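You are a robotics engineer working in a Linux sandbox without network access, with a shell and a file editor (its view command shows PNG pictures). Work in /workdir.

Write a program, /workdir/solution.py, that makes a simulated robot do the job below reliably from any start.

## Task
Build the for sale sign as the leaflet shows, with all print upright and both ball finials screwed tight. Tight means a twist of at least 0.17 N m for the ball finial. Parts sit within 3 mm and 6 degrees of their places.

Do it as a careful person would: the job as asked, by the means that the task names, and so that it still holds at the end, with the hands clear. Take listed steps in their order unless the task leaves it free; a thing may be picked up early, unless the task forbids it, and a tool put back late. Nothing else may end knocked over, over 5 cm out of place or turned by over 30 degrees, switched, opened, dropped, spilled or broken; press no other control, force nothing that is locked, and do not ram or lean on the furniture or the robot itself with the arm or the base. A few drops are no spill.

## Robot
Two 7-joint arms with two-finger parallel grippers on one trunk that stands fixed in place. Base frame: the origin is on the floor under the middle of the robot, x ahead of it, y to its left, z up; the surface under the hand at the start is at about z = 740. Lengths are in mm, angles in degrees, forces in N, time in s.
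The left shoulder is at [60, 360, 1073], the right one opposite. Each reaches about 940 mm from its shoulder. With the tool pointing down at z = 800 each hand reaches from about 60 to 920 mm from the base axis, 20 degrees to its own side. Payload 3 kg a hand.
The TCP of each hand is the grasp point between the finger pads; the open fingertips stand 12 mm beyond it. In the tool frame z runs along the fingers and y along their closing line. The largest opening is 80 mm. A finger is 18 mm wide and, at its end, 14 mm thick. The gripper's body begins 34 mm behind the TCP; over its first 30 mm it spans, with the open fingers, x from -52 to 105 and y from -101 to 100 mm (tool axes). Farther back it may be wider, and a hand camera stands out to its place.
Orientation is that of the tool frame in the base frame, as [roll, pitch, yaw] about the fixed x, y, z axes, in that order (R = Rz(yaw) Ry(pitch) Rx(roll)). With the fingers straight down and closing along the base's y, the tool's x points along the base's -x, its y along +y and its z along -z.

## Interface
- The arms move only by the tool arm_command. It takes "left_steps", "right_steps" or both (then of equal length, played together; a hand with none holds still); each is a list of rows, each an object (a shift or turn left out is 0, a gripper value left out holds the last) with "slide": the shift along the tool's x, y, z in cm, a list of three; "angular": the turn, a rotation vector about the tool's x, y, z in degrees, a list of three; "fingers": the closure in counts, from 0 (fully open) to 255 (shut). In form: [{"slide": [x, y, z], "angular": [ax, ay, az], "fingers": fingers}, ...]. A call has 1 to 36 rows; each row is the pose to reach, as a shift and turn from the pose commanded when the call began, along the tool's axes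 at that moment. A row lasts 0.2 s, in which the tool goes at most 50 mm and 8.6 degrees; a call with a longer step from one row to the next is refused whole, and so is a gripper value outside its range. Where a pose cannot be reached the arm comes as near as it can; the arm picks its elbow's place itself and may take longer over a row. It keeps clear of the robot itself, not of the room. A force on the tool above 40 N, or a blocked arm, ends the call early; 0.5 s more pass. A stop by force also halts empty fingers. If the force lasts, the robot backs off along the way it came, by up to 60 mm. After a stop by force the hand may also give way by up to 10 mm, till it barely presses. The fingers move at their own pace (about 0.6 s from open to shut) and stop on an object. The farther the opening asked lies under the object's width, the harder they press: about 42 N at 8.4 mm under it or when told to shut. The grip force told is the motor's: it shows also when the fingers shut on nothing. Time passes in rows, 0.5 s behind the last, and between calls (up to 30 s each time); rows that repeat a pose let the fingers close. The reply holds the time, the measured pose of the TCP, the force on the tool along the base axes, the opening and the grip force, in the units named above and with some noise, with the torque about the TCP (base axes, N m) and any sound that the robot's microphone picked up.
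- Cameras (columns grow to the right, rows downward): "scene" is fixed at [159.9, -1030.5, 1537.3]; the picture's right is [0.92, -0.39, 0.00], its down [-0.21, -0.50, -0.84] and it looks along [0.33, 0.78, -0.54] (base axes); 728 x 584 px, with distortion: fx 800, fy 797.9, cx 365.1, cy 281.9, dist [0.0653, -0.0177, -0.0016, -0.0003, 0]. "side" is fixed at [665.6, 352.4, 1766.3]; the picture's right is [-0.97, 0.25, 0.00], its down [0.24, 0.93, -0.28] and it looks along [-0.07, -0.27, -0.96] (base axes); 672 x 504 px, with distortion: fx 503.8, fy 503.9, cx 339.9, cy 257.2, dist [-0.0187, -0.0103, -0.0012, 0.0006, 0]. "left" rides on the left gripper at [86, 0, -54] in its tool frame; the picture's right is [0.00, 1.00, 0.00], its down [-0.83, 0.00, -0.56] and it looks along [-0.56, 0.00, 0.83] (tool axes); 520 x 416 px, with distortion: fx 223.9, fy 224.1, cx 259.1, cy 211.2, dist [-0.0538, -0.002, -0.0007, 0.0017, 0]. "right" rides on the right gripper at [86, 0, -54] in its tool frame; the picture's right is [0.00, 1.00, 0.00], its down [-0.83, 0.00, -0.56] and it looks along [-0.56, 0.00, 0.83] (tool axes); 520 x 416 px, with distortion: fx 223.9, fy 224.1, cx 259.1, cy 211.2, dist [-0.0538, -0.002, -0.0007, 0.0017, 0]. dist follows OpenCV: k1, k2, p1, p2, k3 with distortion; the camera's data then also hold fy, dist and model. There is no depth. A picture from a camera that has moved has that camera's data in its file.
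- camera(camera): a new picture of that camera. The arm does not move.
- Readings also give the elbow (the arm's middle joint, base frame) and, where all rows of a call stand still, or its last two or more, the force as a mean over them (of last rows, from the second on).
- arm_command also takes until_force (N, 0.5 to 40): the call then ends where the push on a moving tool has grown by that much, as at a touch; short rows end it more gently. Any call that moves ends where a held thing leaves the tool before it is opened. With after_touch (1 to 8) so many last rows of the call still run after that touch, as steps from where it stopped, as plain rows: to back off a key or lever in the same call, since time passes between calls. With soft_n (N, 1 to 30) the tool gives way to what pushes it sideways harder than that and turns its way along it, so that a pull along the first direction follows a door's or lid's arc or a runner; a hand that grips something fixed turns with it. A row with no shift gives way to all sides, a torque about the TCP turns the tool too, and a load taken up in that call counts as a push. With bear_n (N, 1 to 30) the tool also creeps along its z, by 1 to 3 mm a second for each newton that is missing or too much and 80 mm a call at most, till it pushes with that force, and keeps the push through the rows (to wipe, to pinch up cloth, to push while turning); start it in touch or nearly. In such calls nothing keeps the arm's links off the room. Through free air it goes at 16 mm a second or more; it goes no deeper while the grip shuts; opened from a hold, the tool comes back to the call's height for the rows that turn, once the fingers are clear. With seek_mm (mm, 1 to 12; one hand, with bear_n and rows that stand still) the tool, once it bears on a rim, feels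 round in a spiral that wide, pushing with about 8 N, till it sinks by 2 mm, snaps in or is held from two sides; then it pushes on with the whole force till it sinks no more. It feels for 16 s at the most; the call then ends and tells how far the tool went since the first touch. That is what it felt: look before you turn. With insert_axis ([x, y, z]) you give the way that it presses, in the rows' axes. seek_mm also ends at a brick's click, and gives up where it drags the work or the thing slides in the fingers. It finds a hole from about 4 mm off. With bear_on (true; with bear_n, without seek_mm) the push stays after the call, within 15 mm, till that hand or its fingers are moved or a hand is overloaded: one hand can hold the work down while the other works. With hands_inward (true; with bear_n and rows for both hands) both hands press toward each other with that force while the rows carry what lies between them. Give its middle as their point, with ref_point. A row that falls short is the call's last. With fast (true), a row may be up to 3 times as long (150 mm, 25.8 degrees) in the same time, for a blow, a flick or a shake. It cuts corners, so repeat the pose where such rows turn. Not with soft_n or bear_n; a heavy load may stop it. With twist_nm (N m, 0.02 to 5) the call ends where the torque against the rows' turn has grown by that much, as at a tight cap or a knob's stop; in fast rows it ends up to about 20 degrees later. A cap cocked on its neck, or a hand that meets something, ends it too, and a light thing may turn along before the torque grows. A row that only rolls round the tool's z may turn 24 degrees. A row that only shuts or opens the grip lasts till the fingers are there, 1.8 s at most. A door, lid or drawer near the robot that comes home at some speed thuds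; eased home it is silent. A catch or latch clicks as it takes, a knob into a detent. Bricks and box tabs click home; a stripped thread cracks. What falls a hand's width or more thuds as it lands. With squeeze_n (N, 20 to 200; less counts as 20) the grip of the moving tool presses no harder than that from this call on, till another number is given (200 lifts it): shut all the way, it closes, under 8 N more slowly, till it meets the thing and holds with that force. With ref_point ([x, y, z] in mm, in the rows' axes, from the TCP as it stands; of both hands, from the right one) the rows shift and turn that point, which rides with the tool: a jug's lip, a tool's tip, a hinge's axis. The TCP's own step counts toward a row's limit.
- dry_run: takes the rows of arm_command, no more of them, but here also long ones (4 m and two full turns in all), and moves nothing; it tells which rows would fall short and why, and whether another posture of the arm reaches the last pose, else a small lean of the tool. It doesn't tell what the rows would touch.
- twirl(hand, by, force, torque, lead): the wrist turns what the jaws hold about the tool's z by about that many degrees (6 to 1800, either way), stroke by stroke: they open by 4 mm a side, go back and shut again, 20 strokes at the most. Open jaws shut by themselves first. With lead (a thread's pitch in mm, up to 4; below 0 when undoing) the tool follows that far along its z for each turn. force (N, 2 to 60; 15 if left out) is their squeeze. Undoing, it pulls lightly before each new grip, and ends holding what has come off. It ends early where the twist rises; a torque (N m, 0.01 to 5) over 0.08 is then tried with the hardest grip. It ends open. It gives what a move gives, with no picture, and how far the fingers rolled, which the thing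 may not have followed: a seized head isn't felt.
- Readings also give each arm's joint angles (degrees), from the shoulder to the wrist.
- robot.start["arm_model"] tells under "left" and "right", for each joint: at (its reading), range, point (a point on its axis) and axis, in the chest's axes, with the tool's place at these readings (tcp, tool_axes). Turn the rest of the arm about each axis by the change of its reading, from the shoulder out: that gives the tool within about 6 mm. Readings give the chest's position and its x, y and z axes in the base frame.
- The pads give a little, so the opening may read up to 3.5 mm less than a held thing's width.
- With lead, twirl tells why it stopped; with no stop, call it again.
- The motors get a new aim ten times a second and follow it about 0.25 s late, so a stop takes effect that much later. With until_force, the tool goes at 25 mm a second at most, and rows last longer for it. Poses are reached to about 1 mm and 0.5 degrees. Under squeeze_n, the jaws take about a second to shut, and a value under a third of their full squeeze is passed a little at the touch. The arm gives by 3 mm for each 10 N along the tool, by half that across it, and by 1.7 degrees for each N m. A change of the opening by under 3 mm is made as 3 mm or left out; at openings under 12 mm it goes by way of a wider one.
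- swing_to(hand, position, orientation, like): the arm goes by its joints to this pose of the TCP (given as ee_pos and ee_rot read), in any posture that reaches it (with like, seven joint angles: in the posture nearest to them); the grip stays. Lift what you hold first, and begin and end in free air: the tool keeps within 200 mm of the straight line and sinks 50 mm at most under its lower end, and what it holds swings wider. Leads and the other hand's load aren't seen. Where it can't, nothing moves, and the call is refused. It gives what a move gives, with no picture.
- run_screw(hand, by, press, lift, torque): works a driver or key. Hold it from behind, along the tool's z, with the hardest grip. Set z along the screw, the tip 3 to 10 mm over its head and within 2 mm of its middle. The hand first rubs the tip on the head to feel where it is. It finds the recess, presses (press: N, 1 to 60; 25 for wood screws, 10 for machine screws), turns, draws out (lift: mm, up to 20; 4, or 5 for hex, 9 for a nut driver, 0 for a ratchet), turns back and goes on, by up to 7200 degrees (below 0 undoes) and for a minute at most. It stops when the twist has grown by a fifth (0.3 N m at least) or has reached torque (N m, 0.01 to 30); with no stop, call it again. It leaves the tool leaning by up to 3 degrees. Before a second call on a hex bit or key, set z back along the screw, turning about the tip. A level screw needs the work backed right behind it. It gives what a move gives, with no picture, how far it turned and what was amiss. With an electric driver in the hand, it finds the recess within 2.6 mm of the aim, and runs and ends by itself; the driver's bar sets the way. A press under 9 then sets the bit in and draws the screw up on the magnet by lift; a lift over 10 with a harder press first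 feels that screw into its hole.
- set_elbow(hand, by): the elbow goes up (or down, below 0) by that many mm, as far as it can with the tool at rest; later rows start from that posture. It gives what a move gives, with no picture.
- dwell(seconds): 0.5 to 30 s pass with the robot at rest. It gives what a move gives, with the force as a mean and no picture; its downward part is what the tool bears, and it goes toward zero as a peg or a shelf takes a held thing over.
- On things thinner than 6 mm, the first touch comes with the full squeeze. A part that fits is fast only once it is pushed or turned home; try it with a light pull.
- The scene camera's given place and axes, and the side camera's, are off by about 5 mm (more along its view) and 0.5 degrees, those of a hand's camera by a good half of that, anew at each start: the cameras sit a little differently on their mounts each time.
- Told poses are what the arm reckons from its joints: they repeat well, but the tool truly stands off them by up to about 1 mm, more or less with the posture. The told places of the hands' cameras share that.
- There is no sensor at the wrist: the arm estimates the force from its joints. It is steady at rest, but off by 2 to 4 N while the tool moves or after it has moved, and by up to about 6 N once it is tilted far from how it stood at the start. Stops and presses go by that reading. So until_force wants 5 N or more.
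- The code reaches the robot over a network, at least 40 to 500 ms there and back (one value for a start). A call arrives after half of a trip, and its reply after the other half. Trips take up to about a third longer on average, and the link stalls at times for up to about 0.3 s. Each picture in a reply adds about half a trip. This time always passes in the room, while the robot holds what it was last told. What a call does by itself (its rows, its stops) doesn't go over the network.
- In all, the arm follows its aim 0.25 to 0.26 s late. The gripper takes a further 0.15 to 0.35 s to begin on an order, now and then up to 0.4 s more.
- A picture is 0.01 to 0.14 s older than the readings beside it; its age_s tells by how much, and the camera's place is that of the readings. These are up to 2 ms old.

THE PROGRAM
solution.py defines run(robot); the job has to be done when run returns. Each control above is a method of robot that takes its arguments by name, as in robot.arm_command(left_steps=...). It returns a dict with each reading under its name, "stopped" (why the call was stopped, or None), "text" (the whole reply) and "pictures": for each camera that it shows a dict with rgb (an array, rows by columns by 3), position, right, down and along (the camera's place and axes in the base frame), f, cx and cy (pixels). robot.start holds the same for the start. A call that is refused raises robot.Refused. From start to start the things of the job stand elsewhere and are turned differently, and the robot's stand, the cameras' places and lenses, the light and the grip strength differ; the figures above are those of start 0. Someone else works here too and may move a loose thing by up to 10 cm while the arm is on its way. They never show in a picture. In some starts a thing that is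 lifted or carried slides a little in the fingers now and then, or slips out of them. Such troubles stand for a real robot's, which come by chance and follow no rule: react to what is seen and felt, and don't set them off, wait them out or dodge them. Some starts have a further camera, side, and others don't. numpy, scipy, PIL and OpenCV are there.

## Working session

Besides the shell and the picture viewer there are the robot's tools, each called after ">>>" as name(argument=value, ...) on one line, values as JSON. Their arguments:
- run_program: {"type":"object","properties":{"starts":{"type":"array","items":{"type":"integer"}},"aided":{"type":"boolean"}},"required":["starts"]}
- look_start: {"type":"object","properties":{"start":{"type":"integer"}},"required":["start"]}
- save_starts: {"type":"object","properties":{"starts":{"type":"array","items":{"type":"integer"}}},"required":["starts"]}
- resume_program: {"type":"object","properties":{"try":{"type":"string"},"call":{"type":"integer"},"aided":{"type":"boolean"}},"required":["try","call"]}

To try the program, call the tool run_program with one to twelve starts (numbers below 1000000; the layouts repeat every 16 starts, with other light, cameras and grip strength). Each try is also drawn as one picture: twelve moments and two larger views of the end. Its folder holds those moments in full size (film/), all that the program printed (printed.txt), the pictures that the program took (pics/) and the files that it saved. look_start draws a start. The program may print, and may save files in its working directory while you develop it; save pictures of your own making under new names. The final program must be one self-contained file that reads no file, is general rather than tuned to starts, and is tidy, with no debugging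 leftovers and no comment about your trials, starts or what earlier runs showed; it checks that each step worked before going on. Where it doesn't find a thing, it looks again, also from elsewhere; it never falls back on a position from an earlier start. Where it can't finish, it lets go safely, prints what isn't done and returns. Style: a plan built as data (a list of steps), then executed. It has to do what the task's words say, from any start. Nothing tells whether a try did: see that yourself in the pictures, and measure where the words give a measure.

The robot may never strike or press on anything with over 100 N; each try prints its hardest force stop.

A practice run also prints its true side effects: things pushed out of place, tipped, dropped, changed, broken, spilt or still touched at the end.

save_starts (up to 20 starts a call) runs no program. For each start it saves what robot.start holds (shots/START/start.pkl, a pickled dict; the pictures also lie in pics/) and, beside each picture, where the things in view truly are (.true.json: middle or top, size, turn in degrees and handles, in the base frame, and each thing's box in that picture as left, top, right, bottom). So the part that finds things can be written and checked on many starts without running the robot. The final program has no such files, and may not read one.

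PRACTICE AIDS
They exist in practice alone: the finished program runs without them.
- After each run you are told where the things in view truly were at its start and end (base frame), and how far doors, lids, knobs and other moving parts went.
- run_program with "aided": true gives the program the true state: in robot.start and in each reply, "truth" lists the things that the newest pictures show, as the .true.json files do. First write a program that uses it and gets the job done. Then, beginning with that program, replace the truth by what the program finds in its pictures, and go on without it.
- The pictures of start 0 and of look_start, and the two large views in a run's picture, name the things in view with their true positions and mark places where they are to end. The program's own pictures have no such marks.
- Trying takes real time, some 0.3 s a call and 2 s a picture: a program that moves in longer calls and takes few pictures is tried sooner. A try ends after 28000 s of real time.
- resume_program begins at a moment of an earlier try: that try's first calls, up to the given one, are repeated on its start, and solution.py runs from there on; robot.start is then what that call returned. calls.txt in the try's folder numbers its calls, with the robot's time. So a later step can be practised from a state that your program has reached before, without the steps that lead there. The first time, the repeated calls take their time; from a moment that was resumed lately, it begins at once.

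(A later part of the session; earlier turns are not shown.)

```bash
cd /workdir && cat src/a_head.py src/b_kin.py src/c_parts.py
```

```text
"""Builds the for sale sign of the leaflet with two arms and their hand cameras.

Lengths are in mm and angles in degrees. A pose is a 4 x 4 matrix.
"""
import contextlib
import copy
import functools
import itertools
from collections import Counter, namedtuple

import cv2
import numpy as np
from scipy import ndimage
from scipy.spatial.transform import Rotation

UP = np.array([0.0, 0.0, 1.0])
TABLE = 740.0


class Trouble(Exception):
    """A step did not work out."""


class Hitch(Trouble):
    """A way has to be planned anew, though nothing on the table has changed."""


class Lost(Exception):
    """The work cannot go on."""


# ---------------------------------------------------------------- poses

def turn(axis, angle):
    """Rotation matrices about x, y or z for an angle or an array of angles."""
    angle = np.radians(angle)
    k = "xyz".index(axis)
    i, j = (k + 1) % 3, (k + 2) % 3
    rot = np.zeros(np.shape(angle) + (3, 3))
    rot[..., k, k] = 1
    rot[..., i, i] = rot[..., j, j] = np.cos(angle)
    rot[..., j, i] = np.sin(angle)
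    rot[..., i, j] = -np.sin(angle)
    return rot


def pose(at=(0, 0, 0), rot=np.eye(3)):
    at = np.asarray(at, float)
    out = np.zeros(np.broadcast_shapes(at.shape[:-1], rot.shape[:-2]) + (4, 4))
    out[..., :3, :3], out[..., :3, 3], out[..., 3, 3] = rot, at, 1
    return out


def flat(x, y, z, yaw=0.0):
    return pose((x, y, z), turn("z", yaw))


def moved(frame, shift):
    return pose(shift) @ frame


def carry(frame, points):
    return np.asarray(points, float) @ frame[:3, :3].T + frame[:3, 3]


def rotvec(rot):
    return Rotation.from_matrix(rot).as_rotvec(degrees=True)


def spun(vector):
    return Rotation.from_rotvec(vector, degrees=True).as_matrix()


def yaw_of(frame):
    return np.degrees(np.arctan2(frame[1, 0], frame[0, 0]))


def wrapped(angle):
    return (angle + 180.0) % 360.0 - 180.0


def unit(vector):
    return vector / np.maximum(np.linalg.norm(vector, axis=-1, keepdims=True), 1e-9)


def between(a, b, part):
    """The pose that lies this part of the way from a to b."""
    rot = a[:3, :3] @ spun(part * rotvec(a[:3, :3].T @ b[:3, :3]))
    return pose(a[:3, 3] + part * (b[:3, 3] - a[:3, 3]), rot)


def apart(a, b):
    """Distance and angle between two poses."""
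    return np.linalg.norm(a[:3, 3] - b[:3, 3]), np.linalg.norm(rotvec(a[:3, :3].T @ b[:3, :3]))


def alike(poses, other):
    """Which poses are much the same as another."""
    close = np.linalg.norm(poses[..., :3, 3] - other[:3, 3], axis=-1) < 9
    return close & ((poses[..., :3, :3] * other[:3, :3]).sum((-2, -1)) > 2.9)


def pointing(yaw, lean=0.0):
    """Tool pointing down, camera looking along yaw, the fingers leaning that way by lean."""
    return turn("z", yaw) @ turn("y", 180.0 - np.asarray(lean, float))


inv = np.linalg.inv


# ---------------------------------------------------------------- kinematics

UPPER_ARM = np.array([82.5, 0.0, 316.0])
FOREARM = np.array([-82.5, 0.0, 384.0])
WRIST = np.array([-88.0, 0.0, 207.1])
STRAIGHT_ELBOW = 26.76


class Chain:
    """Forward and closed-form inverse kinematics of one arm, in its joint readings."""

    def __init__(self, start, side):
        model = start["arm_model"][side]
        self.shoulder = np.array(start["chest position"]) + model["point"][0]
        way = np.sign(model["axis"][0][2])
        self.sign = np.array([way, 1, way, 1, way, 1, way])
        self.low, self.high = np.array(model["range"], float).T

    def frames(self, joints):
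        """Poses of the elbow, the forearm's end, the wrist and the tool."""
        q = np.moveaxis(np.asarray(joints) * self.sign, -1, 0)
        upper = turn("z", q[0]) @ turn("y", q[1]) @ turn("z", q[2])
        lower = upper @ turn("y", q[3])
        fore = lower @ turn("z", q[4])
        wrist = fore @ turn("y", q[5])
        elbow_at = self.shoulder + upper @ UPPER_ARM
        wrist_at = elbow_at + lower @ FOREARM
        tool = pose(wrist_at + wrist @ WRIST, wrist @ turn("z", q[6]))
        return pose(elbow_at, lower), pose(wrist_at, fore), pose(wrist_at, wrist), tool

    def slack(self, tools):
        """How many mm of stretch the arm has to spare at these tool poses."""
        way = tools[..., :3, 3] - WRIST[2] * tools[..., :3, 2] - self.shoulder
        along = (way * tools[..., :3, 2]).sum(-1)
        across = np.sqrt(np.maximum((way * way).sum(-1) - along ** 2, 0)) + WRIST[0]
        return np.linalg.norm(UPPER_ARM) + np.linalg.norm(FOREARM) - np.hypot(along, across)

    def solve(self, tools, near=None):
        """The easiest posture for each tool pose and its strain (inf where there is none)."""
        rolls = np.arange(self.low[6] + 4, self.high[6] - 3, 3.0)
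        back = turn("z", -rolls * self.sign[6])
        offset = np.einsum("nij,kj->nki", tools[:, :3, :3], back @ WRIST)
        way = tools[:, None, :3, 3] - offset - self.shoulder
        a, b = np.linalg.norm(UPPER_ARM), np.linalg.norm(FOREARM)
        bend = ((way * way).sum(-1) - a * a - b * b) / (2 * a * b)
        n, k = np.nonzero(abs(bend) < 1)
        q4 = STRAIGHT_ELBOW + np.degrees(np.arccos(bend[n, k]))
        wrist = tools[n, :3, :3] @ back[k]
        seen = np.einsum("nji,nj->ni", wrist, way[n, k])
        span = turn("y", -q4) @ UPPER_ARM + FOREARM
        ok = abs(seen[:, 1]) < abs(span[:, 0])
        n, k, q4, wrist, seen, span = (np.concatenate([v[ok]] * 2) for v in (n, k, q4, wrist, seen, span))
        q5 = np.degrees(np.arcsin(-seen[:, 1] / span[:, 0]))
        q5[len(n) // 2:] = wrapped(180 - q5[len(n) // 2:])
        q6 = np.arctan2(span[:, 0] * np.cos(np.radians(q5)), span[:, 2]) - np.arctan2(seen[:, 0], seen[:, 2])
        q6 = wrapped(np.degrees(q6) - 70) + 70
        upper = wrist @ turn("y", -q6) @ turn("z", -q5) @ turn("y", -q4)
        lean = np.where(upper[:, 0, 2] < 0, -1.0, 1.0)
        q1 = np.degrees(np.arctan2(lean * upper[:, 1, 2], lean * upper[:, 0, 2]))
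        q2 = lean * np.degrees(np.arccos(np.clip(upper[:, 2, 2], -1, 1)))
        q3 = np.degrees(np.arctan2(lean * upper[:, 2, 1], -lean * upper[:, 2, 0]))
        q = np.stack([q1, q2, q3, q4, q5, q6, rolls[k] * self.sign[6]], -1) * self.sign
        room = np.minimum(q - self.low, self.high - q)
        swivel = np.degrees(np.arcsin(np.clip(upper[:, 2, 1], -1, 1)))
        strain = (swivel / 35) ** 2 + (q3 / 90) ** 2 + (q5 / 110) ** 2 + (np.maximum(0, 28 - room) ** 2).sum(1) / 150
        strain += (np.maximum(0, 50 - q4) / 12) ** 2
        strain[room.min(1) < 4] = np.inf
        rank = strain if near is None else strain * 0.2 + (((q - near[n]) / 15) ** 2).sum(1)
        order = np.argsort(-rank)
        joints, strains = np.zeros((len(tools), 7)), np.full(len(tools), np.inf)
        joints[n[order]], strains[n[order]] = q[order], strain[order]
        return joints, strains


# ---------------------------------------------------------------- boxes
# A box is a pose whose three axes are scaled to its half sizes.

CORNERS = np.array(list(itertools.product((-1.0, 1.0), repeat=3)))


def box(x, y, z):
    low, high = np.array([x, y, z], float).T
    return pose((low + high) / 2, np.diag((high - low) / 2))


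def block(size, x=0.0, y=0.0):
    return pose((x, y, size[2] / 2), np.diag(size) / 2)


def bounds(boxes):
    half = abs(boxes[..., :3, :3]).sum(-1)
    return boxes[..., :3, 3] - half, boxes[..., :3, 3] + half


def clearance(groups, obstacles, enough=10.0):
    """The least gap between each group of boxes and the obstacles, counted up to enough."""
    movers = groups.reshape(-1, 4, 4)
    (low, high), (floor, ceiling) = bounds(movers), bounds(obstacles)
    near = np.ones((len(movers), len(obstacles)), bool)
    for k in range(3):
        near &= (low[:, None, k] < ceiling[:, k] + enough) & (high[:, None, k] > floor[:, k] - enough)
    pairs, least = np.argwhere(near), np.full(len(groups), enough)
    for i, j in (pairs[first:first + 4000].T for first in range(0, len(pairs), 4000)):
        a, b = movers[i, :3], obstacles[j, :3]
        edges_a, edges_b = a[..., :3].swapaxes(1, 2), b[..., :3].swapaxes(1, 2)
        crossed = np.cross(edges_a[:, :, None], edges_b[:, None] + 1e-4).reshape(-1, 9, 3)
        axes = unit(np.concatenate([edges_a, edges_b, crossed], 1))
        spans = abs(axes @ np.concatenate([a[..., :3], b[..., :3], b[..., 3:] - a[..., 3:]], 2))
        np.minimum.at(least, i // groups.shape[1], (spans[..., 6] - spans[..., :6].sum(-1)).max(1))
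    return least


def crossings(eye, ways, boxes):
    """After how much of each way a ray from the eye is in each of the boxes; inf if it misses it."""
    into = inv(boxes)
    start = np.einsum("bij,...j->...bi", into[:, :3, :3], eye) + into[:, :3, 3]
    way = np.einsum("bij,...j->...bi", into[:, :3, :3], ways) + 1e-9
    one, other = (-1 - start) / way, (1 - start) / way
    enters = np.minimum(one, other).max(-1).clip(0)
    return np.where(enters < np.maximum(one, other).min(-1), enters, np.inf)


def hidden(eye, points, boxes):
    """Which points lie in or behind any of the boxes."""
    return (crossings(eye, points - eye, boxes) < 1).any(-1)


def distances(points, boxes):
    """From each point to each box."""
    half = np.linalg.norm(boxes[:, :3, :3], axis=1)
    local = np.einsum("...ki,kij->...kj", points[..., None, :] - boxes[:, :3, 3], boxes[:, :3, :3] / half[:, None])
    return np.linalg.norm(np.maximum(abs(local) - half, 0), axis=-1)


NO_BOXES = np.zeros((0, 4, 4))
TABLE_TOP = box((200, 1400), (-1500, 1500), (TABLE - 300, TABLE))

# The gripper's body, its camera and the last link in the tool frame, with a margin.
HAND = np.array([
    box((-23, 23), (-104, 104), (-56, -32)),
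    box((-33, 33), (-107, 107), (-126, -56)),
    box((-54, -20), (-20, 20), (-87, -42)),
    pose((93.5, 0, -65), turn("y", -34)) @ box((-15, 15), (-15, 15), (-15, 15)),
    pose((56, 0, -83), turn("y", -20)) @ box((-32, 32), (-7, 7), (-7, 7)),
    box((-26, 26), (-94, 94), (-155, -126)),
    box((-47, 47), (-26, 26), (-185, -107)),
    box((-36, 36), (-47, 47), (-185, -107)),
])
LENS = np.array([86.0, 0.0, -54.0])
FINGER = np.array([box((-9, 9), (0, 14), (-5, 12)), box((-10, 10), (0, 21), (-13, -5)), box((-11, 11), (0, 27), (-34, -13))])

# The wrist and the forearm of the right arm as balls: x, y, z and radius.
WRIST_BALLS = np.array([(0, -20, 0, 52), (0, 20, 0, 52), (-44, 0, -5, 56), (-88, 0, 15, 50), (-88, 0, -45, 52)], float)
FOREARM_BALLS = np.array([(0, 55, 0, 54), (0, 85, 0, 50), (0, 78, -45, 46), (0, 72, -90, 42), (0, 68, -135, 42),
                          (0, 45, -180, 52), (0, 15, -220, 62), (0, 0, -270, 62), (0, 0, -330, 62)], float)


def hand_boxes(opening):
    """The hand with its fingers at one opening or at each of an array of openings."""
    shift = np.multiply.outer(opening, (0, 0.5, 0))
    finger = pose(shift)[..., None, :, :] @ FINGER
    body = np.broadcast_to(HAND, np.shape(opening) + HAND.shape)
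    return np.concatenate([finger, flat(0, 0, 0, 180) @ finger, body], -3)


def link_balls(chain, joints):
    """The forearm and the wrist in each of an array of postures: the balls' middles and their radii."""
    _, fore, wrist, _ = chain.frames(joints)
    middles = [(balls[:, :3] * (1, chain.sign[0], 1)) @ link[:, :3, :3].swapaxes(1, 2) + link[:, None, :3, 3]
               for link, balls in ((fore, FOREARM_BALLS), (wrist, WRIST_BALLS))]
    return np.concatenate(middles, 1), np.r_[FOREARM_BALLS[:, 3], WRIST_BALLS[:, 3]]


def link_boxes(chain, joints):
    """The forearm and the wrist in one posture, as a box round each ball."""
    middles, radii = link_balls(chain, joints[None])
    return pose(middles[0], 0.85 * radii[:, None, None] * np.eye(3))


def link_clearance(chain, joints, obstacles, enough=30.0):
    middles, radii = link_balls(chain, joints)
    tall = obstacles[bounds(obstacles)[1][:, 2] > (middles[..., 2] - radii).min(initial=np.inf) - enough]
    return (distances(middles, tall) - radii[:, None]).min((1, 2), initial=enough)


# ---------------------------------------------------------------- the things

def ring(diameter, z, x=0.0, y=0.0, corners=16):
    angle = (np.arange(corners) + 0.5) * 2 * np.pi / corners
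    return np.c_[x + diameter / 2 * np.cos(angle), y + diameter / 2 * np.sin(angle), np.full(corners, z)]


def frame(length, width, z, x=0.0, y=0.0):
    return np.array([(x + i * length / 2, y + j * width / 2, z) for i, j in ((-1, -1), (1, -1), (1, 1), (-1, 1))])


def ball(diameter, z):
    return np.vstack([ring(diameter * np.cos(a), z + diameter / 2 * np.sin(a)) for a in np.radians(np.arange(-80, 81, 20))])


def lathe(*rings):
    """A round solid through rings, each given by its diameter and height."""
    return np.vstack([ring(diameter, z) for diameter, z in rings])


# Ink: a band on both x faces, on both y faces or on the top (z), by which a part's way up can be told.
# It is `length` long across the face, reaches from `low` to `high` on it, and is lighter by `shade`.
Ink = namedtuple("Ink", "face length low high shade")


class Kind:
    """A kind of thing, upright with its origin in the middle of its foot.

    turns: in how many turns about its z it is the same. solids: its convex pieces as corner points.
    marks: the rims of its holes. neck: how far up it is gripped. stands: whether it stands safely on the bare table.
    shiny: whether it mirrors other colours. extra: the boxes of what juts out of it. tip: how its point below the foot looks.
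    """

    def __init__(self, size, colour, turns=2, solids=None, marks=(), ink=(), extra=(), tip=None, neck=None, stands=True,
                 shiny=False):
        self.size, self.colour, self.marks, self.ink = np.array(size, float), colour, marks, ink
        self.round = turns > 4
        self.turns = pose(rot=turn("z", np.arange(turns) * 360 / turns))
        self.boxes = np.array([block(size), *extra])
        self.solids = solids or [carry(self.boxes[0], CORNERS)]
        self.neck, self.stands, self.shiny, self.tip = neck or size[2], stands, shiny, tip
        self.centre = pose(self.boxes[0, :3, 3])

    def resting(self, rot, x=0.0, y=0.0, z=TABLE):
        """The pose in which it lies on a surface at height z, turned by rot, with its middle over x, y."""
        low, high = bounds(pose(rot=rot) @ self.boxes[0])
        return pose((x - (low[0] + high[0]) / 2, y - (low[1] + high[1]) / 2, z - low[2]), rot)


RODS = (-88, 88)
TILE_SLOTS = {"green tile": -128, "teal tile": -78, "orange tile": -28}
KINDS = {
    "base": Kind((320, 130, 24), "black", turns=1,
                 marks=[frame(42.6, 6.6, 24, x, -40) for x in TILE_SLOTS.values()]
                 + [frame(25.2, 25.2, 24, x, 40) for x in RODS]
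                 + [frame(100.4, 24.9, 24, 58, -40), ring(11.6, 24, 138, -40, 8)]),
    "rod": Kind((8, 8, 158), "grey", turns=24, solids=[lathe((8, 0), (8, 158))]),
    "rack": Kind((185, 220, 20), "wood"),
    "stand": Kind((170, 70, 28), "wood"),
    "leaflet": Kind((420, 2, 297), "white", extra=[box((-210, 210), (-145, -1), (0, 297))]),
    "post": Kind((24, 24, 133), "white", ink=[Ink("x", 5, 0, 133, -0.3)]),
    "strip": Kind((160, 4, 32), "yellow", ink=[Ink("y", 114, 15, 26, -0.3)], stands=False),
    "panel": Kind((160, 4, 92), "navy", ink=[Ink("y", 94, 18, 42, 0.5), Ink("y", 28, 48, 74, 0.5)], stands=False),
    "rail": Kind((212, 26, 14), "white", ink=[Ink("z", 101, -2.5, 2.5, -0.5)],
                 marks=[frame(101, 5, 14)] + [ring(9.2, 14, x, 0, 8) for x in RODS]),
    "finial": Kind((24, 24, 39), "gold", turns=24, solids=[lathe((24, 0), (24, 16)), ball(23, 27.5)], neck=22),
    "plate": Kind((100, 4, 38), "red", ink=[Ink("y", 86, 17, 28, 0.3)], stands=False),
    **{name: Kind((42, 6, 46), name.split()[0], ink=[Ink("y", 32, 14, 22, 0.25), Ink("y", 26, 27, 39, 0.25)], stands=False)
       for name in TILE_SLOTS},
    "holder": Kind((99, 24, 34), "grey", ink=[Ink("z", 93, -9, 9, -0.3)], marks=[frame(93, 18, 34)], shiny=True),
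    "pack": Kind((89, 15, 51), "white", ink=[Ink("y", 89, 44, 49, -0.8)]),
    "pen": Kind((11, 11, 89), "navy", turns=24, solids=[lathe((10.5, 0), (11, 19), (9, 86.5), (6, 88.5))], stands=False,
                extra=[box((-5.4, 5.4), (-5.4, 5.4), (-31, 0))],
                tip=Kind((11, 11, 31), "grey", turns=24, solids=[lathe((11, 0), (10.5, -21), (2, -31))], shiny=True)),
}

LEAFLET_LEAN = 29.0

# Where things are kept: the holder and the height of their foot in it; and the places that each holder has.
KEPT = {"post": ("stand", 10), "pen": ("stand", 37),
        **{name: ("rack", 6) for name in ("strip", "panel", "plate", *TILE_SLOTS)}}
PLACES = {"stand": [(-60, 0), (0, 0), (60, 0)],
          "rack": [(0, -30), (0, 30)] + [(x, y) for x in (-60, 0, 60) for y in (-90, 90)]}


class Thing:
    """One thing on the table. Its pose is None while it is not known where it is."""

    def __init__(self, name, at=None, fitted=False):
        self.name, self.kind, self.pose = name, KINDS[name], at
        self.holder = None          # the rack or stand that it is kept in
        self.fitted = fitted        # whether it belongs to the sign by now
        self.steps = ()             # the steps of the plan that are done with it

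    def boxes(self):
        return self.pose @ self.kind.boxes

    def middle(self):
        return self.boxes()[0, :3, 3]


def shift_along(things, holder, at):
    """Gives the base, the rack or the stand a new pose, together with all that it holds."""
    motion = at @ inv(holder.pose)
    for thing in things:
        if thing.pose is not None and (thing is holder or thing.holder is holder or thing.fitted and holder.fitted):
            thing.pose = motion @ thing.pose


# ---------------------------------------------------------------- the plan

# Fit: a part goes down into its seat (in the frame of the sign's base), the last `depth` mm of the way guided.
# Where the hand cannot follow it all the way, it may slide the last `slide` mm by itself.
# With `feel`, the hand feels round for the hole; other parts would turn in the fingers if it did.
Fit = namedtuple("Fit", "part seat depth slide feel", defaults=[0, False])
# Screw: the part that the step before has set on is turned down to its seat till it is tight.
Screw = namedtuple("Screw", "part seat")

PLAN = [
    Fit("post", (88, 40, 16), 158, feel=True),
    Fit("post", (-88, 40, 16), 158, feel=True),
    Fit("strip", (0, 40, 24), 125, slide=60),
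    Fit("panel", (0, 40, 56), 93, slide=24),
    Fit("rail", (0, 40, 149), 25),
    Fit("finial", (88, 40, 170.5), 3.5, feel=True),
    Screw("finial", (88, 40, 163)),
    Fit("finial", (-88, 40, 170.5), 3.5, feel=True),
    Screw("finial", (-88, 40, 163)),
    Fit("plate", (0, 40, 155), 8),
    Fit("orange tile", (TILE_SLOTS["orange tile"], -40, 12), 12, slide=7),
    Fit("teal tile", (TILE_SLOTS["teal tile"], -40, 12), 12, slide=7),
    Fit("green tile", (TILE_SLOTS["green tile"], -40, 12), 12, slide=7),
    Fit("holder", (58, -40, 16), 8),
    Fit("pack", (58, -40, 21.5), 28.5),
    Fit("pen", (138, -40, 35), 20, feel=True),
]


def pending(things):
    """The steps of the plan that are not done yet."""
    return [step for step in PLAN if not any(step in thing.steps for thing in things)]
```

```bash
cd /workdir && cat dev/p1.py dev/hook.py dev/inject.py; (nohup python3 dev/p1.py 0 1 2 3 4 5 6 7 > tmp/p1_a.txt 2>&1 &) ; (nohup python3 dev/p1.py 8 9 10 11 12 13 14 15 > tmp/p1_b.txt 2>&1 &)
```

```text
# offline dry run of the planner through the Builder's own decisions
exec(open('/workdir/dev/ld.py').read())
def tilt(T): return int(np.degrees(np.arccos(np.clip(-T[2,2],-1,1))))
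class R: pass
class Mock(Builder):
    def __init__(s,L):
        r=R();r.start={'stopped':None,'text':'',**start_of(L)};super().__init__(r);true_scene(TRUTH[L],s.scene);s.out=[];s.t=time.time()
    def say(s,x): s.out.append(x+(f'[{time.time()-s.t:.0f}s]' if time.time()-s.t>6 else ''));s.t=time.time()
    def put(s,side,tool,joints):
        a=s.arms[side];a.at=a.aim=tool;a.joints=a.chain.solve(tool[None],joints[None])[0][0]
    def survey(s): pass
    def park(s,a): return True
    def visit(s,arm,lk): s.lk=lk.cost;return True
    def take(s,part,c):
        s.say(f'|{part.name[:5]} {c.side[0]}{c.cost:.0f}');s.put(c.side,c.reach.tool,c.reach.joints);part.holder=None;s.held,s.hold=part,c._replace(cost=0.0);s.arms[c.side].opening=c.width
    def present(s,reach,h):
        s.put(s.hold.side,moved(reach.part,h*UP)@s.hold.grip,reach.joints)
        if len(s.watch(reach.tool@inv(s.hold.grip),30))<2: s.lk=99
    def set_down(s,reach): s.present(reach,25);s.say(f'table{reach.cost:.0f}/{s.lk:.0f}');s.held.pose=reach.part;s.held=s.hold=None
    def hand_over(s,reach,c):
        s.put(s.hold.side,reach.tool,reach.joints)
        if len(s.watch(reach.part,15))<2: s.lk=99
        s.say(f'hand{c.cost:.0f}/{s.lk:.0f}');s.hold=c._replace(cost=0.0);s.put(c.side,c.reach.tool,c.reach.joints)
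    def insert(s,reach,step):
        s.present(reach,step.depth+14);s.say(f'seat{reach.cost:.0f}t{tilt(reach.tool)}/{s.lk:.0f}');p=s.held;p.pose,p.fitted,p.steps=reach.part,True,(step,);s.held=s.hold=None
    def fetch(s,part,c,shift): s.say(f'|FETCH {part.name}');part.pose=moved(part.pose,shift*(1,1,0))
    def drag(s,part,c,sl): s.say(f'|DRAG {part.name}');s.planner.shunned.append(c.reach.tool);part.pose=slid(part,sl.shift,sl.angle)
    def tow(s,part,c,shift): s.say(f'|TOW{c.cost:.0f}');shift_along(s.scene.things,part.holder,moved(part.holder.pose,shift))
    def haul(s):
        s.say(f'|HAUL {(s.site-s.scene.base.pose)[:2,3]} {wrapped(yaw_of(s.site)-yaw_of(s.scene.base.pose)):.0f} {bool(s.planner.hauls(s.site))}');shift_along(s.scene.things,s.scene.base,s.site);s.site=None
    def screw(s,step):
        part=next(t for t in s.scene.things if PLAN[PLAN.index(step)-1] in t.steps);side,r=s.planner.upright_reach(part,part.pose,14);s.say(f'scr{side[0]}{r.cost:.0f}');part.steps+=(step,);part.pose=s.scene.base.pose@pose(step.seat)
    def inspect(s): pass
    def review(s): s.say('site');super().review()
    def recover(s): raise Lost('trouble')
if __name__=='__main__':
  for L in map(int,sys.argv[1:]):
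    B=Mock(L);t0=time.time()
    try: B.build()
    except Lost as e: B.say('LOST '+str(e))
    print(L,' '.join(B.out),round(time.time()-t0),__import__('resource').getrusage(0).ru_maxrss//1000,'MB',flush=True)


# ================= dev hook
import pickle as _pk, time as _tm
np.set_printoptions(suppress=True,linewidth=220,precision=1)
_LOG=open('log.txt','w')
def log(*a): print(*a,file=_LOG,flush=True)
NAMES={'sign base':'base','phone strip':'strip','for sale panel':'panel','open house plate':'plate','green feature tile':'green tile','teal feature tile':'teal tile','orange feature tile':'orange tile','grooved post':'post','top rail':'rail','card holder':'holder','business card pack':'pack','desk pen':'pen','ball finial':'finial','slotted panel holder':'rack','post holder':'stand'}
_SAID={}
def compare(b,arm,blinds):
    s=b.robot;out=[]
    s.pic.update(ver=2,belief=[(t.name,t.pose,t.fitted,t is b.held) for t in b.scene.things],mounts=dict(b.scene.mounts),grip=b.hold and b.hold.grip,blinds=blinds,tone=b.tones[arm.side],tools={k:a.at for k,a in b.arms.items()},steps=[t.steps and PLAN.index(t.steps[0]) for t in b.scene.things]);_pk.dump(s.pic,s.f);s.f.flush()
    for t in s.truth or []:
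        mine=[m for m in b.scene.named(NAMES.get(t['name'])) if m.pose is not None]
        if not mine: continue
        c=np.array(t['centre']);m=min(mine,key=lambda m:np.linalg.norm(m.middle()-c));d=c-m.middle()+15.5*m.pose[:3,2]*(m.name=='pen')
        if m.name=='base': d[2]=0
        dt=t['tilt']-np.degrees(np.arccos(m.pose[2,2].clip(-1,1)))
        dy=0 if m.kind.round else (t['yaw']-yaw_of(m.pose)+90)%180-90
        if m is b.held: out.append(f'HELD {m.name} tool{d@arm.at[:3,:3]} dz {d[2]:.1f} dtilt {dt:.0f} dyaw {dy:.1f}')
        elif np.linalg.norm(np.r_[d,dt/2,dy/2]-_SAID.get(id(m),0))>2.3:
            _SAID[id(m)]=np.r_[d,dt/2,dy/2];out.append(f'TRUE {m.name} {d} dtilt {dt:.0f} dyaw {dy:.0f}')
    log(f'  #{s.n} camera {arm.side}',*out)
class Spy:
    def __init__(s,robot): s.r=robot;s.start=robot.start;s.Refused=robot.Refused;s.n=0;s.last=robot.start;s.f=open('pics.pkl','wb')
    def __getattr__(s,name):
        def call(**kw):
            try: r=getattr(s.r,name)(**kw)
            except s.Refused as e: log('  REFUSED',name,str(e)[:300]);raise
            s.n+=1
            if name=='camera':
                c=dict(r['pictures'][kw['camera']]);c.update(side=kw['camera'],n=s.n,truth=r.get('truth'),last={k:v for k,v in s.last.items() if k.startswith(('left_','right_','time'))})
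                s.truth=r.get('truth');s.pic=c;return r
            if name=='dry_run': return r
            s.last=r
            skip=('left_','right_','chest','time','left joints','right joints','stops so far','truth')
            txt=' | '.join(l[:200] for l in r['text'].split('\n') if l and not l.startswith(skip)).replace("the force on the tool changed by as much as was asked; the commanded pose now lies on the row's line, as far along as the tool got",'TOUCH')
            for side in [kw['hand']] if 'hand' in kw else [k[:-6] for k in kw if k.endswith('_steps')] or ['left','right']:
                opt={k:v for k,v in kw.items() if k not in('hand','position','orientation','like','insert_axis') and not k.endswith('_steps')}
                st=kw.get(side+'_steps',[])
                if st and 'fingers' in st[-1]: opt['f']=round(80-st[-1]['fingers']/255*80)
                log(f'  #{s.n} {r["time"]:.0f}s {name[:5]} {side[0]} n{len(st)}',r[side+'_ee_pos'],'F',r[side+'_wrist_force'],'o',r[side+'_opening'],f'g{r[side+"_gripper_force"]:.0f}'*(r[side+'_gripper_force']>3),opt or '',txt)
            return r
        return call

# ================= dev: practise the recovery by letting parts fall
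_getattr=Spy.__getattr__
def _dropper(s,name):
    call=_getattr(s,name)
    if name not in('arm_command','swing_to'): return call
    def dropping(**kw):
        b=s.__dict__.get('builder');d=s.__dict__.setdefault('drops',{});rng=s.__dict__.setdefault('rng',np.random.default_rng(int(s.start['pictures']['scene']['rgb'].sum())))
        side=kw.get('hand') or next(k[:-6] for k in kw if k.endswith('_steps'))
        if b and b.held and b.hold.side==side and b.arms[side].width and 'fingers' not in kw.get(side+'_steps',[{}])[0]:
            k=id(b.held)
            if k not in d: d[k]=int(rng.integers(1,6)) if rng.random()<DROP.get(b.held.name,0.4) else -1
            d[k]-=1
            if d[k]==0:
                if name=='arm_command': kw[side+'_steps']=kw[side+'_steps'][:int(rng.integers(1,len(kw[side+'_steps'])+1))]
                call(**kw);log('INJECT',b.held.name);cmd=_getattr(s,'arm_command')
                cmd(**{side+'_steps':[{'fingers':counts(min(b.hold.width+5,80))}]*3});r=cmd(**{side+'_steps':[{'fingers':255}]})
                return {**r,'stopped':'x','text':r['text'].replace("on the row's line",'')}
        return call(**kw)
    return dropping
Spy.__getattr__=_dropper
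DROP={'panel':0}
```

```bash
cd /workdir && cat src/d_planner.py | head -400
```

```text
# ---------------------------------------------------------------- choosing grips and ways

TRANSIT = 1100.0        # height of the TCP while an arm swings
MEETING = (480.0, 0.0, 1150.0)      # where one hand gives a part to the other
STAND_OFF = 130.0       # from how far a hand comes straight at a part that the other holds
FINGER_ROOM = 5.0       # the least by which the fingers open wider than the part
REGRIP_COST = 25.0
AWKWARD = 20.0          # a pick that costs more is made early, while there is room for it
LOOSE = ("rail", "holder", "pack", "finial")

Grips = namedtuple("Grips", "tools width cost bearing zone")
Site = namedtuple("Site", "poses costs slide")
# Reach: an arm swings to its perch in the posture `joints`, and goes on straight over `hover` to `tool`.
Reach = namedtuple("Reach", "cost part tool hover perch joints")
Choice = namedtuple("Choice", "cost side grip width reach")
# Move: where a held part goes next: to its "seat", to the "table", or to the other "hand", the taker.
Move = namedtuple("Move", "cost goal reach taker", defaults=[None])
# Slide: a shift and a turn for a part that stays lying; its cost is below 0 by what it is expected to gain.
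Slide = namedtuple("Slide", "cost shift angle")


def some(grips, index):
    return Grips(*(values[index] for values in grips))


def grip_spots(low, high, size):
    """Places for the TCP along one side of a face; in some the fingertips end just short of the far side."""
    middle = (low + high) / 2
    if high - low < 10:
        return middle + np.array([0, 3.5, -3.5, 12.6 - size / 2, size / 2 - 12.6])
    inset = np.array([d for d in (-5, -2, 1, 5, 10) if d < (high - low) / 2])
    offset = np.array([d for d in (-60, -40, -20, -10, 0, 10, 20, 40, 60) if abs(d) < (high - low) / 2 - 12 or d == 0])
    return np.concatenate([low + inset, high - inset, middle + offset])


@functools.lru_cache(None)
def grips_of(kind):
    """All ways to pinch a kind of thing, as tool poses in its frame."""
    pad = np.array(list(itertools.product(np.linspace(-8, 8, 9), [0], np.linspace(-6, 11, 10))))
    found = []
    for k in [k for k in range(kind.round, 3) if kind.size[k] < 70]:
        low, high = bounds(kind.boxes[0])
        closing = np.eye(3)[k]
        low[k] = high[k] = (low[k] + high[k]) / 2
        if kind.round:
            low[:2], high[:2] = -3 * (1 - closing[:2]), 3 * (1 - closing[:2])
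        if k < 2:
            high[2] = kind.neck
        spots = np.array(list(itertools.product(*([low[i]] if i == k else grip_spots(low[i], high[i], kind.size[i])
                                                  for i in range(3)))))
        zones = np.digitize((spots - (low + high) / 2) / kind.size, (-0.21, 0.21)) @ (1, 3, 9)
        most = np.prod(np.minimum(np.delete(high - low, k) / 19, 1))
        for bearing, (angle, flip) in enumerate(itertools.product(np.arange(0, 360, 7.5), (1, -1)), 100 * k):
            way = spun(closing * angle) @ np.roll(closing, 1)
            tools = pose(spots, np.c_[np.cross(flip * closing, way), flip * closing, way])
            touch = pad @ tools[0, :3, :3].T + spots[:, None]
            hold = np.minimum(((touch > low - 1e-6) & (touch < high + 1e-6)).all(2).mean(1) / most, 1)
            cost = 8 * (1 - hold) ** 2 + np.linalg.norm(spots[:, :2], axis=1) / 25 + 4 * (k == 2)
            found += [(tools[i], kind.size[k], cost[i], bearing, zones[i]) for i in np.nonzero(hold > 0.33)[0]]
    grips = Grips(*map(np.array, zip(*found)))
    return some(grips, clearance(grips.tools[:, None] @ HAND, kind.boxes) > 1)


def shortlist(groups, cost, each):
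    """Indices of the cheapest few in each group."""
    order = np.lexsort((cost, groups))
    order = order[np.isfinite(cost[order])]
    return order[np.arange(len(order)) - np.searchsorted(groups[order], groups[order]) < each]


def cheapest(ways):
    return min(filter(None, ways), key=lambda way: way.cost, default=None)


def unlike(choices, count):
    """The cheapest choices, leaving out those that are much like a cheaper one."""
    kept = []
    for choice in sorted(choices, key=lambda choice: choice.cost):
        if len(kept) < count and not any(other.side == choice.side and alike(other.grip, choice.grip) for other in kept):
            kept.append(choice)
    return kept


def site_at(kind, at, slide=0.0):
    return Site(at @ kind.turns, np.zeros(len(kind.turns)), slide)


def just(at):
    """A site of one pose."""
    return Site(at[None], np.zeros(1), 0.0)


def site_of(part):
    """Where a part is to be picked. A board in the rack has play and may be leaned a little."""
    site = site_at(part.kind, part.pose)
    if part.name not in ("strip", "panel", "plate") or not part.holder:
        return site
    leans = np.array([0, -2.5, 2.5, -5, 5])
    poses = (site.poses[:, None] @ pose(rot=turn("x", leans))).reshape(-1, 4, 4)
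    return site._replace(poses=poses, costs=np.tile(abs(leans) ** 2 / 2 + abs(leans), len(site.poses)))


def askew(part):
    """Wide grips on a lying round part, with a site at which it counts as turned a little."""
    grips, about = grips_of(part.kind), pose(part.middle())
    grips = some(grips, np.full(len(grips.width), lies_round(part)))
    poses = about @ pose(rot=turn("z", np.array([-35, -20, 0, 20, 35]))) @ inv(about) @ part.pose
    return grips._replace(width=grips.width + 21), Site(poses, np.array([4, 1, 0, 1, 4]), 0.0)


def lies_round(part):
    return part.kind.round and abs(part.pose[2, 2]) < 0.5


def presses(part):
    """Ways to bear on a lying part with the fingertips, as grips. A wide part gets the two tips apart, to steer it."""
    body, opening = part.boxes()[:1], 80.0 * too_wide(part.kind)
    offsets = np.where(part.kind.size > 30, 0.3 * part.kind.size, 5.0)
    shifts = np.array(list(itertools.product(*[(0, -by, by) if abs(rise) < 0.7 else (0,) for by, rise in zip(offsets, part.pose[2])])))
    spots = (part.middle() + shifts @ part.pose[:3, :3].T) * (1, 1, 0) + TRANSIT * UP
    spots[:, 2] -= crossings(spots, -UP, body)[:, 0].clip(0, TRANSIT)
    yaws, leans = np.array(list(itertools.product(range(0, 360, 15), (0, -20, 20, -40, 40, 55)))).T
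    rots = pointing(yaws + yaw_of(part.pose), leans)
    edges = np.einsum("nij,nj->ni", rots, np.outer(np.sign(leans), (-9, 0, 0)) + (0, 0, 12))
    tools = pose(spots[:, None] - edges, rots)
    tips = spots[:, None] + np.array([-1, 1])[:, None, None, None] * 0.6 * opening * rots[:, :, 1]
    s, r = np.nonzero(distances(tips, body).max((0, -1)) < 4)
    cost = np.linalg.norm(shifts / offsets, axis=1)[s] * 2
    return Grips(inv(part.pose) @ tools[s, r], np.full(len(s), opening - FINGER_ROOM), cost, r, s)


def slid(part, shift, angle=0.0):
    """The pose of a part that is shifted, and turned about the vertical through its middle."""
    return flat(*(part.middle() + shift), angle) @ pose(-part.middle()) @ part.pose


def too_wide(kind):
    """Whether a thing cannot be pinched at all while it lies flat."""
    return np.median(kind.size) > 70


def sides_of(base):
    """The four sides of the base, each as a frame on the table with its x into the base, and its length."""
    for angle in range(0, 360, 90):
        depth, length, _ = abs(turn("z", angle)) @ base.kind.size
        yield base.pose @ flat(0, 0, 0, angle) @ pose((-depth / 2, 0, 0)), length


def tipping(board, wall):
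    """Tool poses along which the shut fingertips push a flat board against a wall, and tip it up on its long edge there."""
    local = carry(inv(wall) @ board.boxes()[0], CORNERS)
    angle, radius = np.radians(np.linspace(0, 90, 25)), board.kind.size[2] - 3
    x = np.r_[local[:, 0].min() - 8, -radius * np.cos(angle) - 4.5 * np.sin(angle)]
    z = np.r_[0, (radius - 0.5) * np.sin(angle)]
    return wall @ pose(np.c_[x - 14, np.full(len(x), local[:, 1].mean()), z + 12.6])


def other_side(side):
    return "left" if side == "right" else "right"


def room_between(giver, takers):
    """The gap between a hand on a part and each of the hands that might come for it, also while they part."""
    grips, widths = np.array([taker.grip for taker in takers]), np.array([taker.width for taker in takers])
    gaps = np.where(grips[:, :3, 2] @ giver.grip[:3, 2] < 0.4, 12.0, 0.0)
    for coming, going in ((0, 0), (25, 0), (0, 25), (55, 0), (0, 55)):
        live = np.nonzero(gaps > 2)[0]
        hands = (grips[live] @ pose((0, 0, -coming)))[:, None] @ hand_boxes(widths[live] + 14)
        held = giver.grip @ pose((0, 0, -going)) @ hand_boxes(giver.width + 14)
        gaps[live] = np.minimum(gaps[live], clearance(hands, held, 12.0))
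    return gaps


def crowding(gaps):
    return np.where(gaps > 2, (12 - gaps) ** 2 / 20, np.inf)


class Planner:
    """Chooses arm, grip and way for each part, among the things as they are known."""

    def __init__(self, chains, things, clutter=NO_BOXES, shunned=()):
        self.chains, self.things, self.clutter = chains, things, clutter
        self.shunned = list(shunned)        # tool poses at which something has failed
        self.base = next(thing for thing in things if thing.name == "base")

    def obstacles(self, *but):
        known = [thing.boxes() for thing in self.things if thing.pose is not None and thing not in but]
        return np.concatenate([TABLE_TOP[None], self.clutter, *known])

    def sign(self):
        return [thing for thing in self.things if thing.fitted]

    def sky(self):
        """A height above all the work."""
        tops = [bounds(thing.boxes())[1][0, 2] for thing in self.sign() if thing.pose is not None]
        return 12 + max(tops, default=TABLE)

    def seat(self, step):
        return site_at(KINDS[step.part], self.base.pose @ pose(step.seat), step.slide)

    def spare(self, name):
        return [thing for thing in self.things if thing.name == name and not thing.fitted]

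    # ---- one hand at one site

    def hand_room(self, part, grips, site, least=0.4):
        """For each grip and each pose of the site: the cost for the hand, and the lowest tool pose it may take."""
        tools = site.poses @ grips.tools[:, None]
        cost = np.full(tools.shape[:2], np.inf)
        g, s = np.nonzero((abs(tools[..., 2, 1]) < (0.14 if part.kind.round else 1)) & (tools[..., 2, 2] < -0.42))
        obstacles = self.obstacles(part)
        for lift in np.linspace(0, site.slide, 9 if site.slide else 1):
            raised = moved(tools[g, s], (0, 0, lift))
            gap = clearance(raised[:, None] @ hand_boxes(grips.width[g] + FINGER_ROOM), obstacles, 5.0)
            free = gap > (least if lift == site.slide else 0.4)
            tilt = np.degrees(np.arccos(-raised[free, 2, 2].clip(-1, 1)))
            slid = 12 * (lift / site.slide) ** 2 if site.slide else 0
            cost[g[free], s[free]] = site.costs[s[free]] + (tilt / 35) ** 2 + (5 - gap[free]) ** 2 / 6 + slid
            tools[g[free], s[free]] = raised[free]
            g, s = g[~free], s[~free]
        return cost + 10 * sum(alike(tools, failed) for failed in self.shunned), tools

    def stretch(self, side, tools):
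        slack = self.chains[side].slack(tools)
        return np.where(slack > 3, np.maximum(0, 30 - slack) ** 2 / 100, np.inf)

    def perches(self, side, hovers):
        """Poses high above the hover poses, drawn in as far as the arm's reach needs."""
        chain = self.chains[side]
        perches = hovers.copy()
        perches[:, 2, 3] = np.maximum(TRANSIT, hovers[:, 2, 3] + 50)
        inward = unit((chain.shoulder - perches[:, :3, 3]) * (1, 1, 0))
        perches[:, :3, 3] += inward * np.clip(25 - chain.slack(perches), 0, 70)[:, None]
        return perches

    def arm_room(self, side, tools, ways, obstacles):
        """The strain of an arm that comes to the tool poses by ways (from near to far), and its posture at the farthest."""
        chain = self.chains[side]
        joints, strain = chain.solve(tools)
        gap = link_clearance(chain, joints, obstacles)
        strain += np.where(gap > 6, (30 - gap) ** 2 / 50, np.inf)
        for farther in ways:
            ok = np.isfinite(strain)
            there, more = chain.solve(farther[ok], joints[ok])
            more[(abs(there - joints[ok]).max(1, initial=0) > 50) | (link_clearance(chain, there, obstacles) < 6)] = np.inf
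            joints[ok], strain[ok] = there, np.maximum(strain[ok], more)
        return strain, joints

    def from_above(self, side, tools, hovers, obstacles):
        """The strain of an arm that comes down from its perch over the hover to the tool pose, with perch and posture."""
        perches = self.perches(side, hovers)
        strain, joints = self.arm_room(side, tools, (hovers, perches), obstacles)
        return strain, perches, joints

    def reaches(self, side, part, grips, site, cost, tools):
        """The best way for one arm to the site with each grip (None where it has none)."""
        cost = cost + self.stretch(side, tools)
        g, s = np.nonzero(np.isfinite(cost))
        low = tools[g, s]
        held = low @ inv(grips.tools[g])
        foot = bounds(np.concatenate([held[:, None] @ part.kind.boxes, low[:, None] @ hand_boxes(0)], 1))[0][..., 2].min(1)
        hovers = pose(np.outer(np.maximum(self.sky() - foot, 20), UP)) @ low
        strain, perches, joints = self.from_above(side, low, hovers, self.obstacles(part))
        total = cost[g, s] + strain
        best = [None] * len(cost)
        for i in np.argsort(-total):
            if np.isfinite(total[i]):
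                best[g[i]] = Reach(total[i], site.poses[s[i]], low[i], hovers[i], perches[i], joints[i])
        return best

    def ways(self, side, part, grips, site, least=0.4):
        return self.reaches(side, part, grips, site, *self.hand_room(part, grips, site, least))

    def choices(self, part, sites, grips=None, varied=False):
        """Promising grips with which an arm reaches all of the sites, each with its way to the first."""
        grips = grips or grips_of(part.kind)
        rooms = [self.hand_room(part, grips, site) for site in sites]
        found = []
        for side in self.chains:
            guess = grips.cost + sum((cost + self.stretch(side, tools)).min(1) for cost, tools in rooms)
            index = shortlist(27 * grips.bearing + grips.zone, guess, 1) if varied else shortlist(grips.bearing, guess, 3)
            ways = [self.reaches(side, part, some(grips, index), site, cost[index], tools[index])
                    for site, (cost, tools) in zip(sites, rooms)]
            found += [Choice(grips.cost[i] + sum(way.cost for way in row), side, grips.tools[i], grips.width[i], row[0])
                      for i, row in zip(index, zip(*ways)) if all(row)]
        return found

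    def with_grips(self, part, choices, site, least=0.4):
        """Each of the choices whose grip also serves at another site, with its way there."""
        for side in self.chains:
            own = [choice for choice in choices if choice.side == side]
            if own:
                grips = Grips(np.array([choice.grip for choice in own]), np.array([choice.width for choice in own]), 0, 0, 0)
                yield from ((choice, way) for choice, way in zip(own, self.ways(side, part, grips, site, least)) if way)

    def ease(self, part):
        """The cost of the easiest way to take a part."""
        return min((choice.reach.cost for choice in self.choices(part, [site_of(part)])), default=np.inf)

    # ---- getting at parts that cannot be picked as they lie

    def supposing(self, thing, at):
        """The table as it would be with a thing, and all that it holds, at another pose; and that thing on it."""
        things = [copy.copy(other) for other in self.things]
        twin = things[self.things.index(thing)]
        for other in things:
            other.holder = twin if other.holder is thing else other.holder
        shift_along(things, twin, at)
        return Planner(self.chains, things, self.clutter, self.shunned), twin

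    def fetch(self, part):
        """A wide grip on a lying round part, and the shift by which it slides the part nearer; or None."""
        grips, site = askew(part)
        found = []
        for choice, length in itertools.product(self.choices(part, [site], grips), (50, 25)):
            shift = length * unit((self.chains[choice.side].shoulder - part.middle()) * (1, 1, 0)) + UP
            load = moved(np.concatenate([choice.reach.tool @ hand_boxes(choice.width + FINGER_ROOM), part.boxes()]), shift)
            if clearance(load[None], self.obstacles(part)[1:])[0] > 3:
                found.append((choice._replace(cost=choice.cost + 100 / length), shift))
        return min(found, key=lambda way: way[0].cost, default=None)

    def tow(self, part):
        """For a part that is kept out of reach: a wide grip beside it, and the shift by which it tows the holder; or None."""
        holder, found = part.holder, []
        kept = [thing for thing in self.things if thing.holder is holder and thing.pose is not None]
        inward = min(((chain.shoulder - part.middle()) * (1, 1, 0) for chain in self.chains.values()), key=np.linalg.norm)
        shifts = [shift for shift in 42 * turn("z", np.array([0, -30, 30, -60, 60])) @ unit(inward)
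                  if clearance(moved(holder.boxes(), shift)[None], self.obstacles(holder, *kept)[1:])[0] > 3]
        for handle in kept if shifts else []:
            later, _ = self.supposing(holder, moved(holder.pose, shifts[0]))
            twin, grips = later.things[self.things.index(handle)], grips_of(handle.kind)
            grips = some(grips, grips.width < 25)
            starts = self.choices(handle, [just(handle.pose)], grips._replace(width=grips.width + 12))
            lever = np.linalg.norm(np.cross(handle.middle() - holder.middle(), unit(shifts[0]))[2])
            found += [choice._replace(cost=choice.cost + way.cost + lever / 10 + (choice.reach.tool[2, 3] - TABLE) / 10)
                      for choice, way in later.with_grips(twin, starts, just(twin.pose))]
        return (cheapest(found), shifts[0]) if found else None

    def tip_up(self, board, wall):
        """The choice with which a hand tips a flat board up against a wall; or None."""
        path = tipping(board, wall)[[0, 1, 7, 13, 19, 25], :3, 3]
        tools = pose(path[0], wall[:3, :3] @ pointing(np.array([90, -90])))
        grips = Grips(inv(board.pose) @ tools, np.full(2, -FINGER_ROOM), np.zeros(2), np.arange(2), np.zeros(2))
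        return cheapest(self.choices(board, [just(moved(board.pose, at - path[0])) for at in path], grips))

    def wall_by(self, board):
        """The side of the base along which a board lies flat, with the choice that tips it up there; or None."""
        for wall, length in sides_of(self.base) if too_wide(board.kind) else ():
            local = carry(inv(wall) @ board.boxes()[0], CORNERS)
            (_, y, _), (x, _, z) = local.mean(0), local.max(0)
            square = np.ptp(local[:, 0]) < board.kind.size[2] + 18
            if square and -28 < x < 2 and abs(y) < length / 2 - 40 and z < 7 and (choice := self.tip_up(board, wall)):
                return wall, choice
        return None

    def berths(self, board):
        """Slides that take a flat board to a side of the base where it can be tipped up, or just short of that."""
        flats = [turn("z", yaw) @ turn("x", np.copysign(90, board.pose[2, 1])) for yaw in (-90, 90)]
        for (wall, length), y, rot in itertools.product(sides_of(self.base), (0, -50, 50, -100, 100), flats):
            spot = carry(wall, (-board.kind.size[2] / 2 - 12, y, 0))
            later, twin = self.supposing(board, board.kind.resting(wall[:3, :3] @ rot, *spot[:2]))
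            angle, shift = wrapped(yaw_of(twin.pose) - yaw_of(board.pose)), twin.middle() - board.middle()
            if abs(y) < length / 2 - 55 and abs(angle) < 100 and (choice := later.tip_up(twin, wall)):
                yield Slide(choice.cost + abs(angle) / 15 - 60, shift, angle)
                if np.linalg.norm(shift) > 60 or abs(angle) > 12:
                    yield Slide(choice.cost + abs(angle) / 15 - 35, shift - 45 * wall[:3, 0], angle)

    def clearings(self, part):
        """Slides that give a lying part more room, or bring it nearer. A round one is kept near the line of its axis."""
        kind, obstacles = part.kind, self.obstacles(part)[1:]
        tall = obstacles[bounds(obstacles)[1][:, 2] > TABLE + 60]

        def slide(shift):
            spot = part.middle() + shift
            down = kind.resting(levelled(kind, part.pose)[:3, :3], *spot[:2]) @ kind.boxes
            gap = clearance(down[None], obstacles, 40.0)[0]
            cramped = np.maximum(140 - distances(spot, tall), 0).max(initial=0)
            remote = max(np.linalg.norm((spot - (540, 0, 0)) * (1, 0.5, 0)) - 140, 0)
            return (40 - max(gap, 0)) ** 2 / 80 + cramped / 4 + remote / 5, down[0, :3, 3] - part.middle() if gap > 0 else shift
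        now = slide(np.zeros(3))[0]
        for length, way in itertools.product((20, 40, 70, 100, 140, 190, 250, 330), turn("z", np.arange(0, 360, 15))[:, :, 0]):
            across = lies_round(part) * abs(np.cross(way, part.pose[:3, 2])[2])
            if across < 0.75:
                cost, shift = slide(length * way)
                yield Slide(cost - now + 10 * across ** 2, shift, 0.0)

    def drag(self, part):
        """A press on a lying part, and the slide after which the part is easier to get at; or None."""
        obstacles, lying = self.obstacles(part)[1:], np.ptp(bounds(part.boxes()[0]), axis=0)[2] < 60
        starts = self.choices(part, [just(part.pose)], presses(part)) if lying else []
        slides = [*self.clearings(part), *(self.berths(part) if too_wide(part.kind) else [])] if starts else []
        bearable, found = clearance(obstacles[:, None], part.boxes(), 2.0) - 1.5, []
        for slide in sorted(slides, key=lambda slide: slide.cost + np.linalg.norm(slide.shift) / 40):
            path = [slid(part, share * slide.shift * (1, 1, 0), share * slide.angle) for share in np.linspace(0, 1, 21)[1:]]
            free = (clearance(obstacles[:, None], np.concatenate([at @ part.kind.boxes for at in path]), 2.0) > bearable).all()
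            choices, end = starts if free and len(found) < 16 else [], slid(part, slide.shift, slide.angle)
            for at in end, path[0], path[4], path[9], path[14]:
                choices = [choice._replace(cost=choice.cost + way.cost / 4) for choice, way in self.with_grips(part, choices, just(at))]
            if choices:
```

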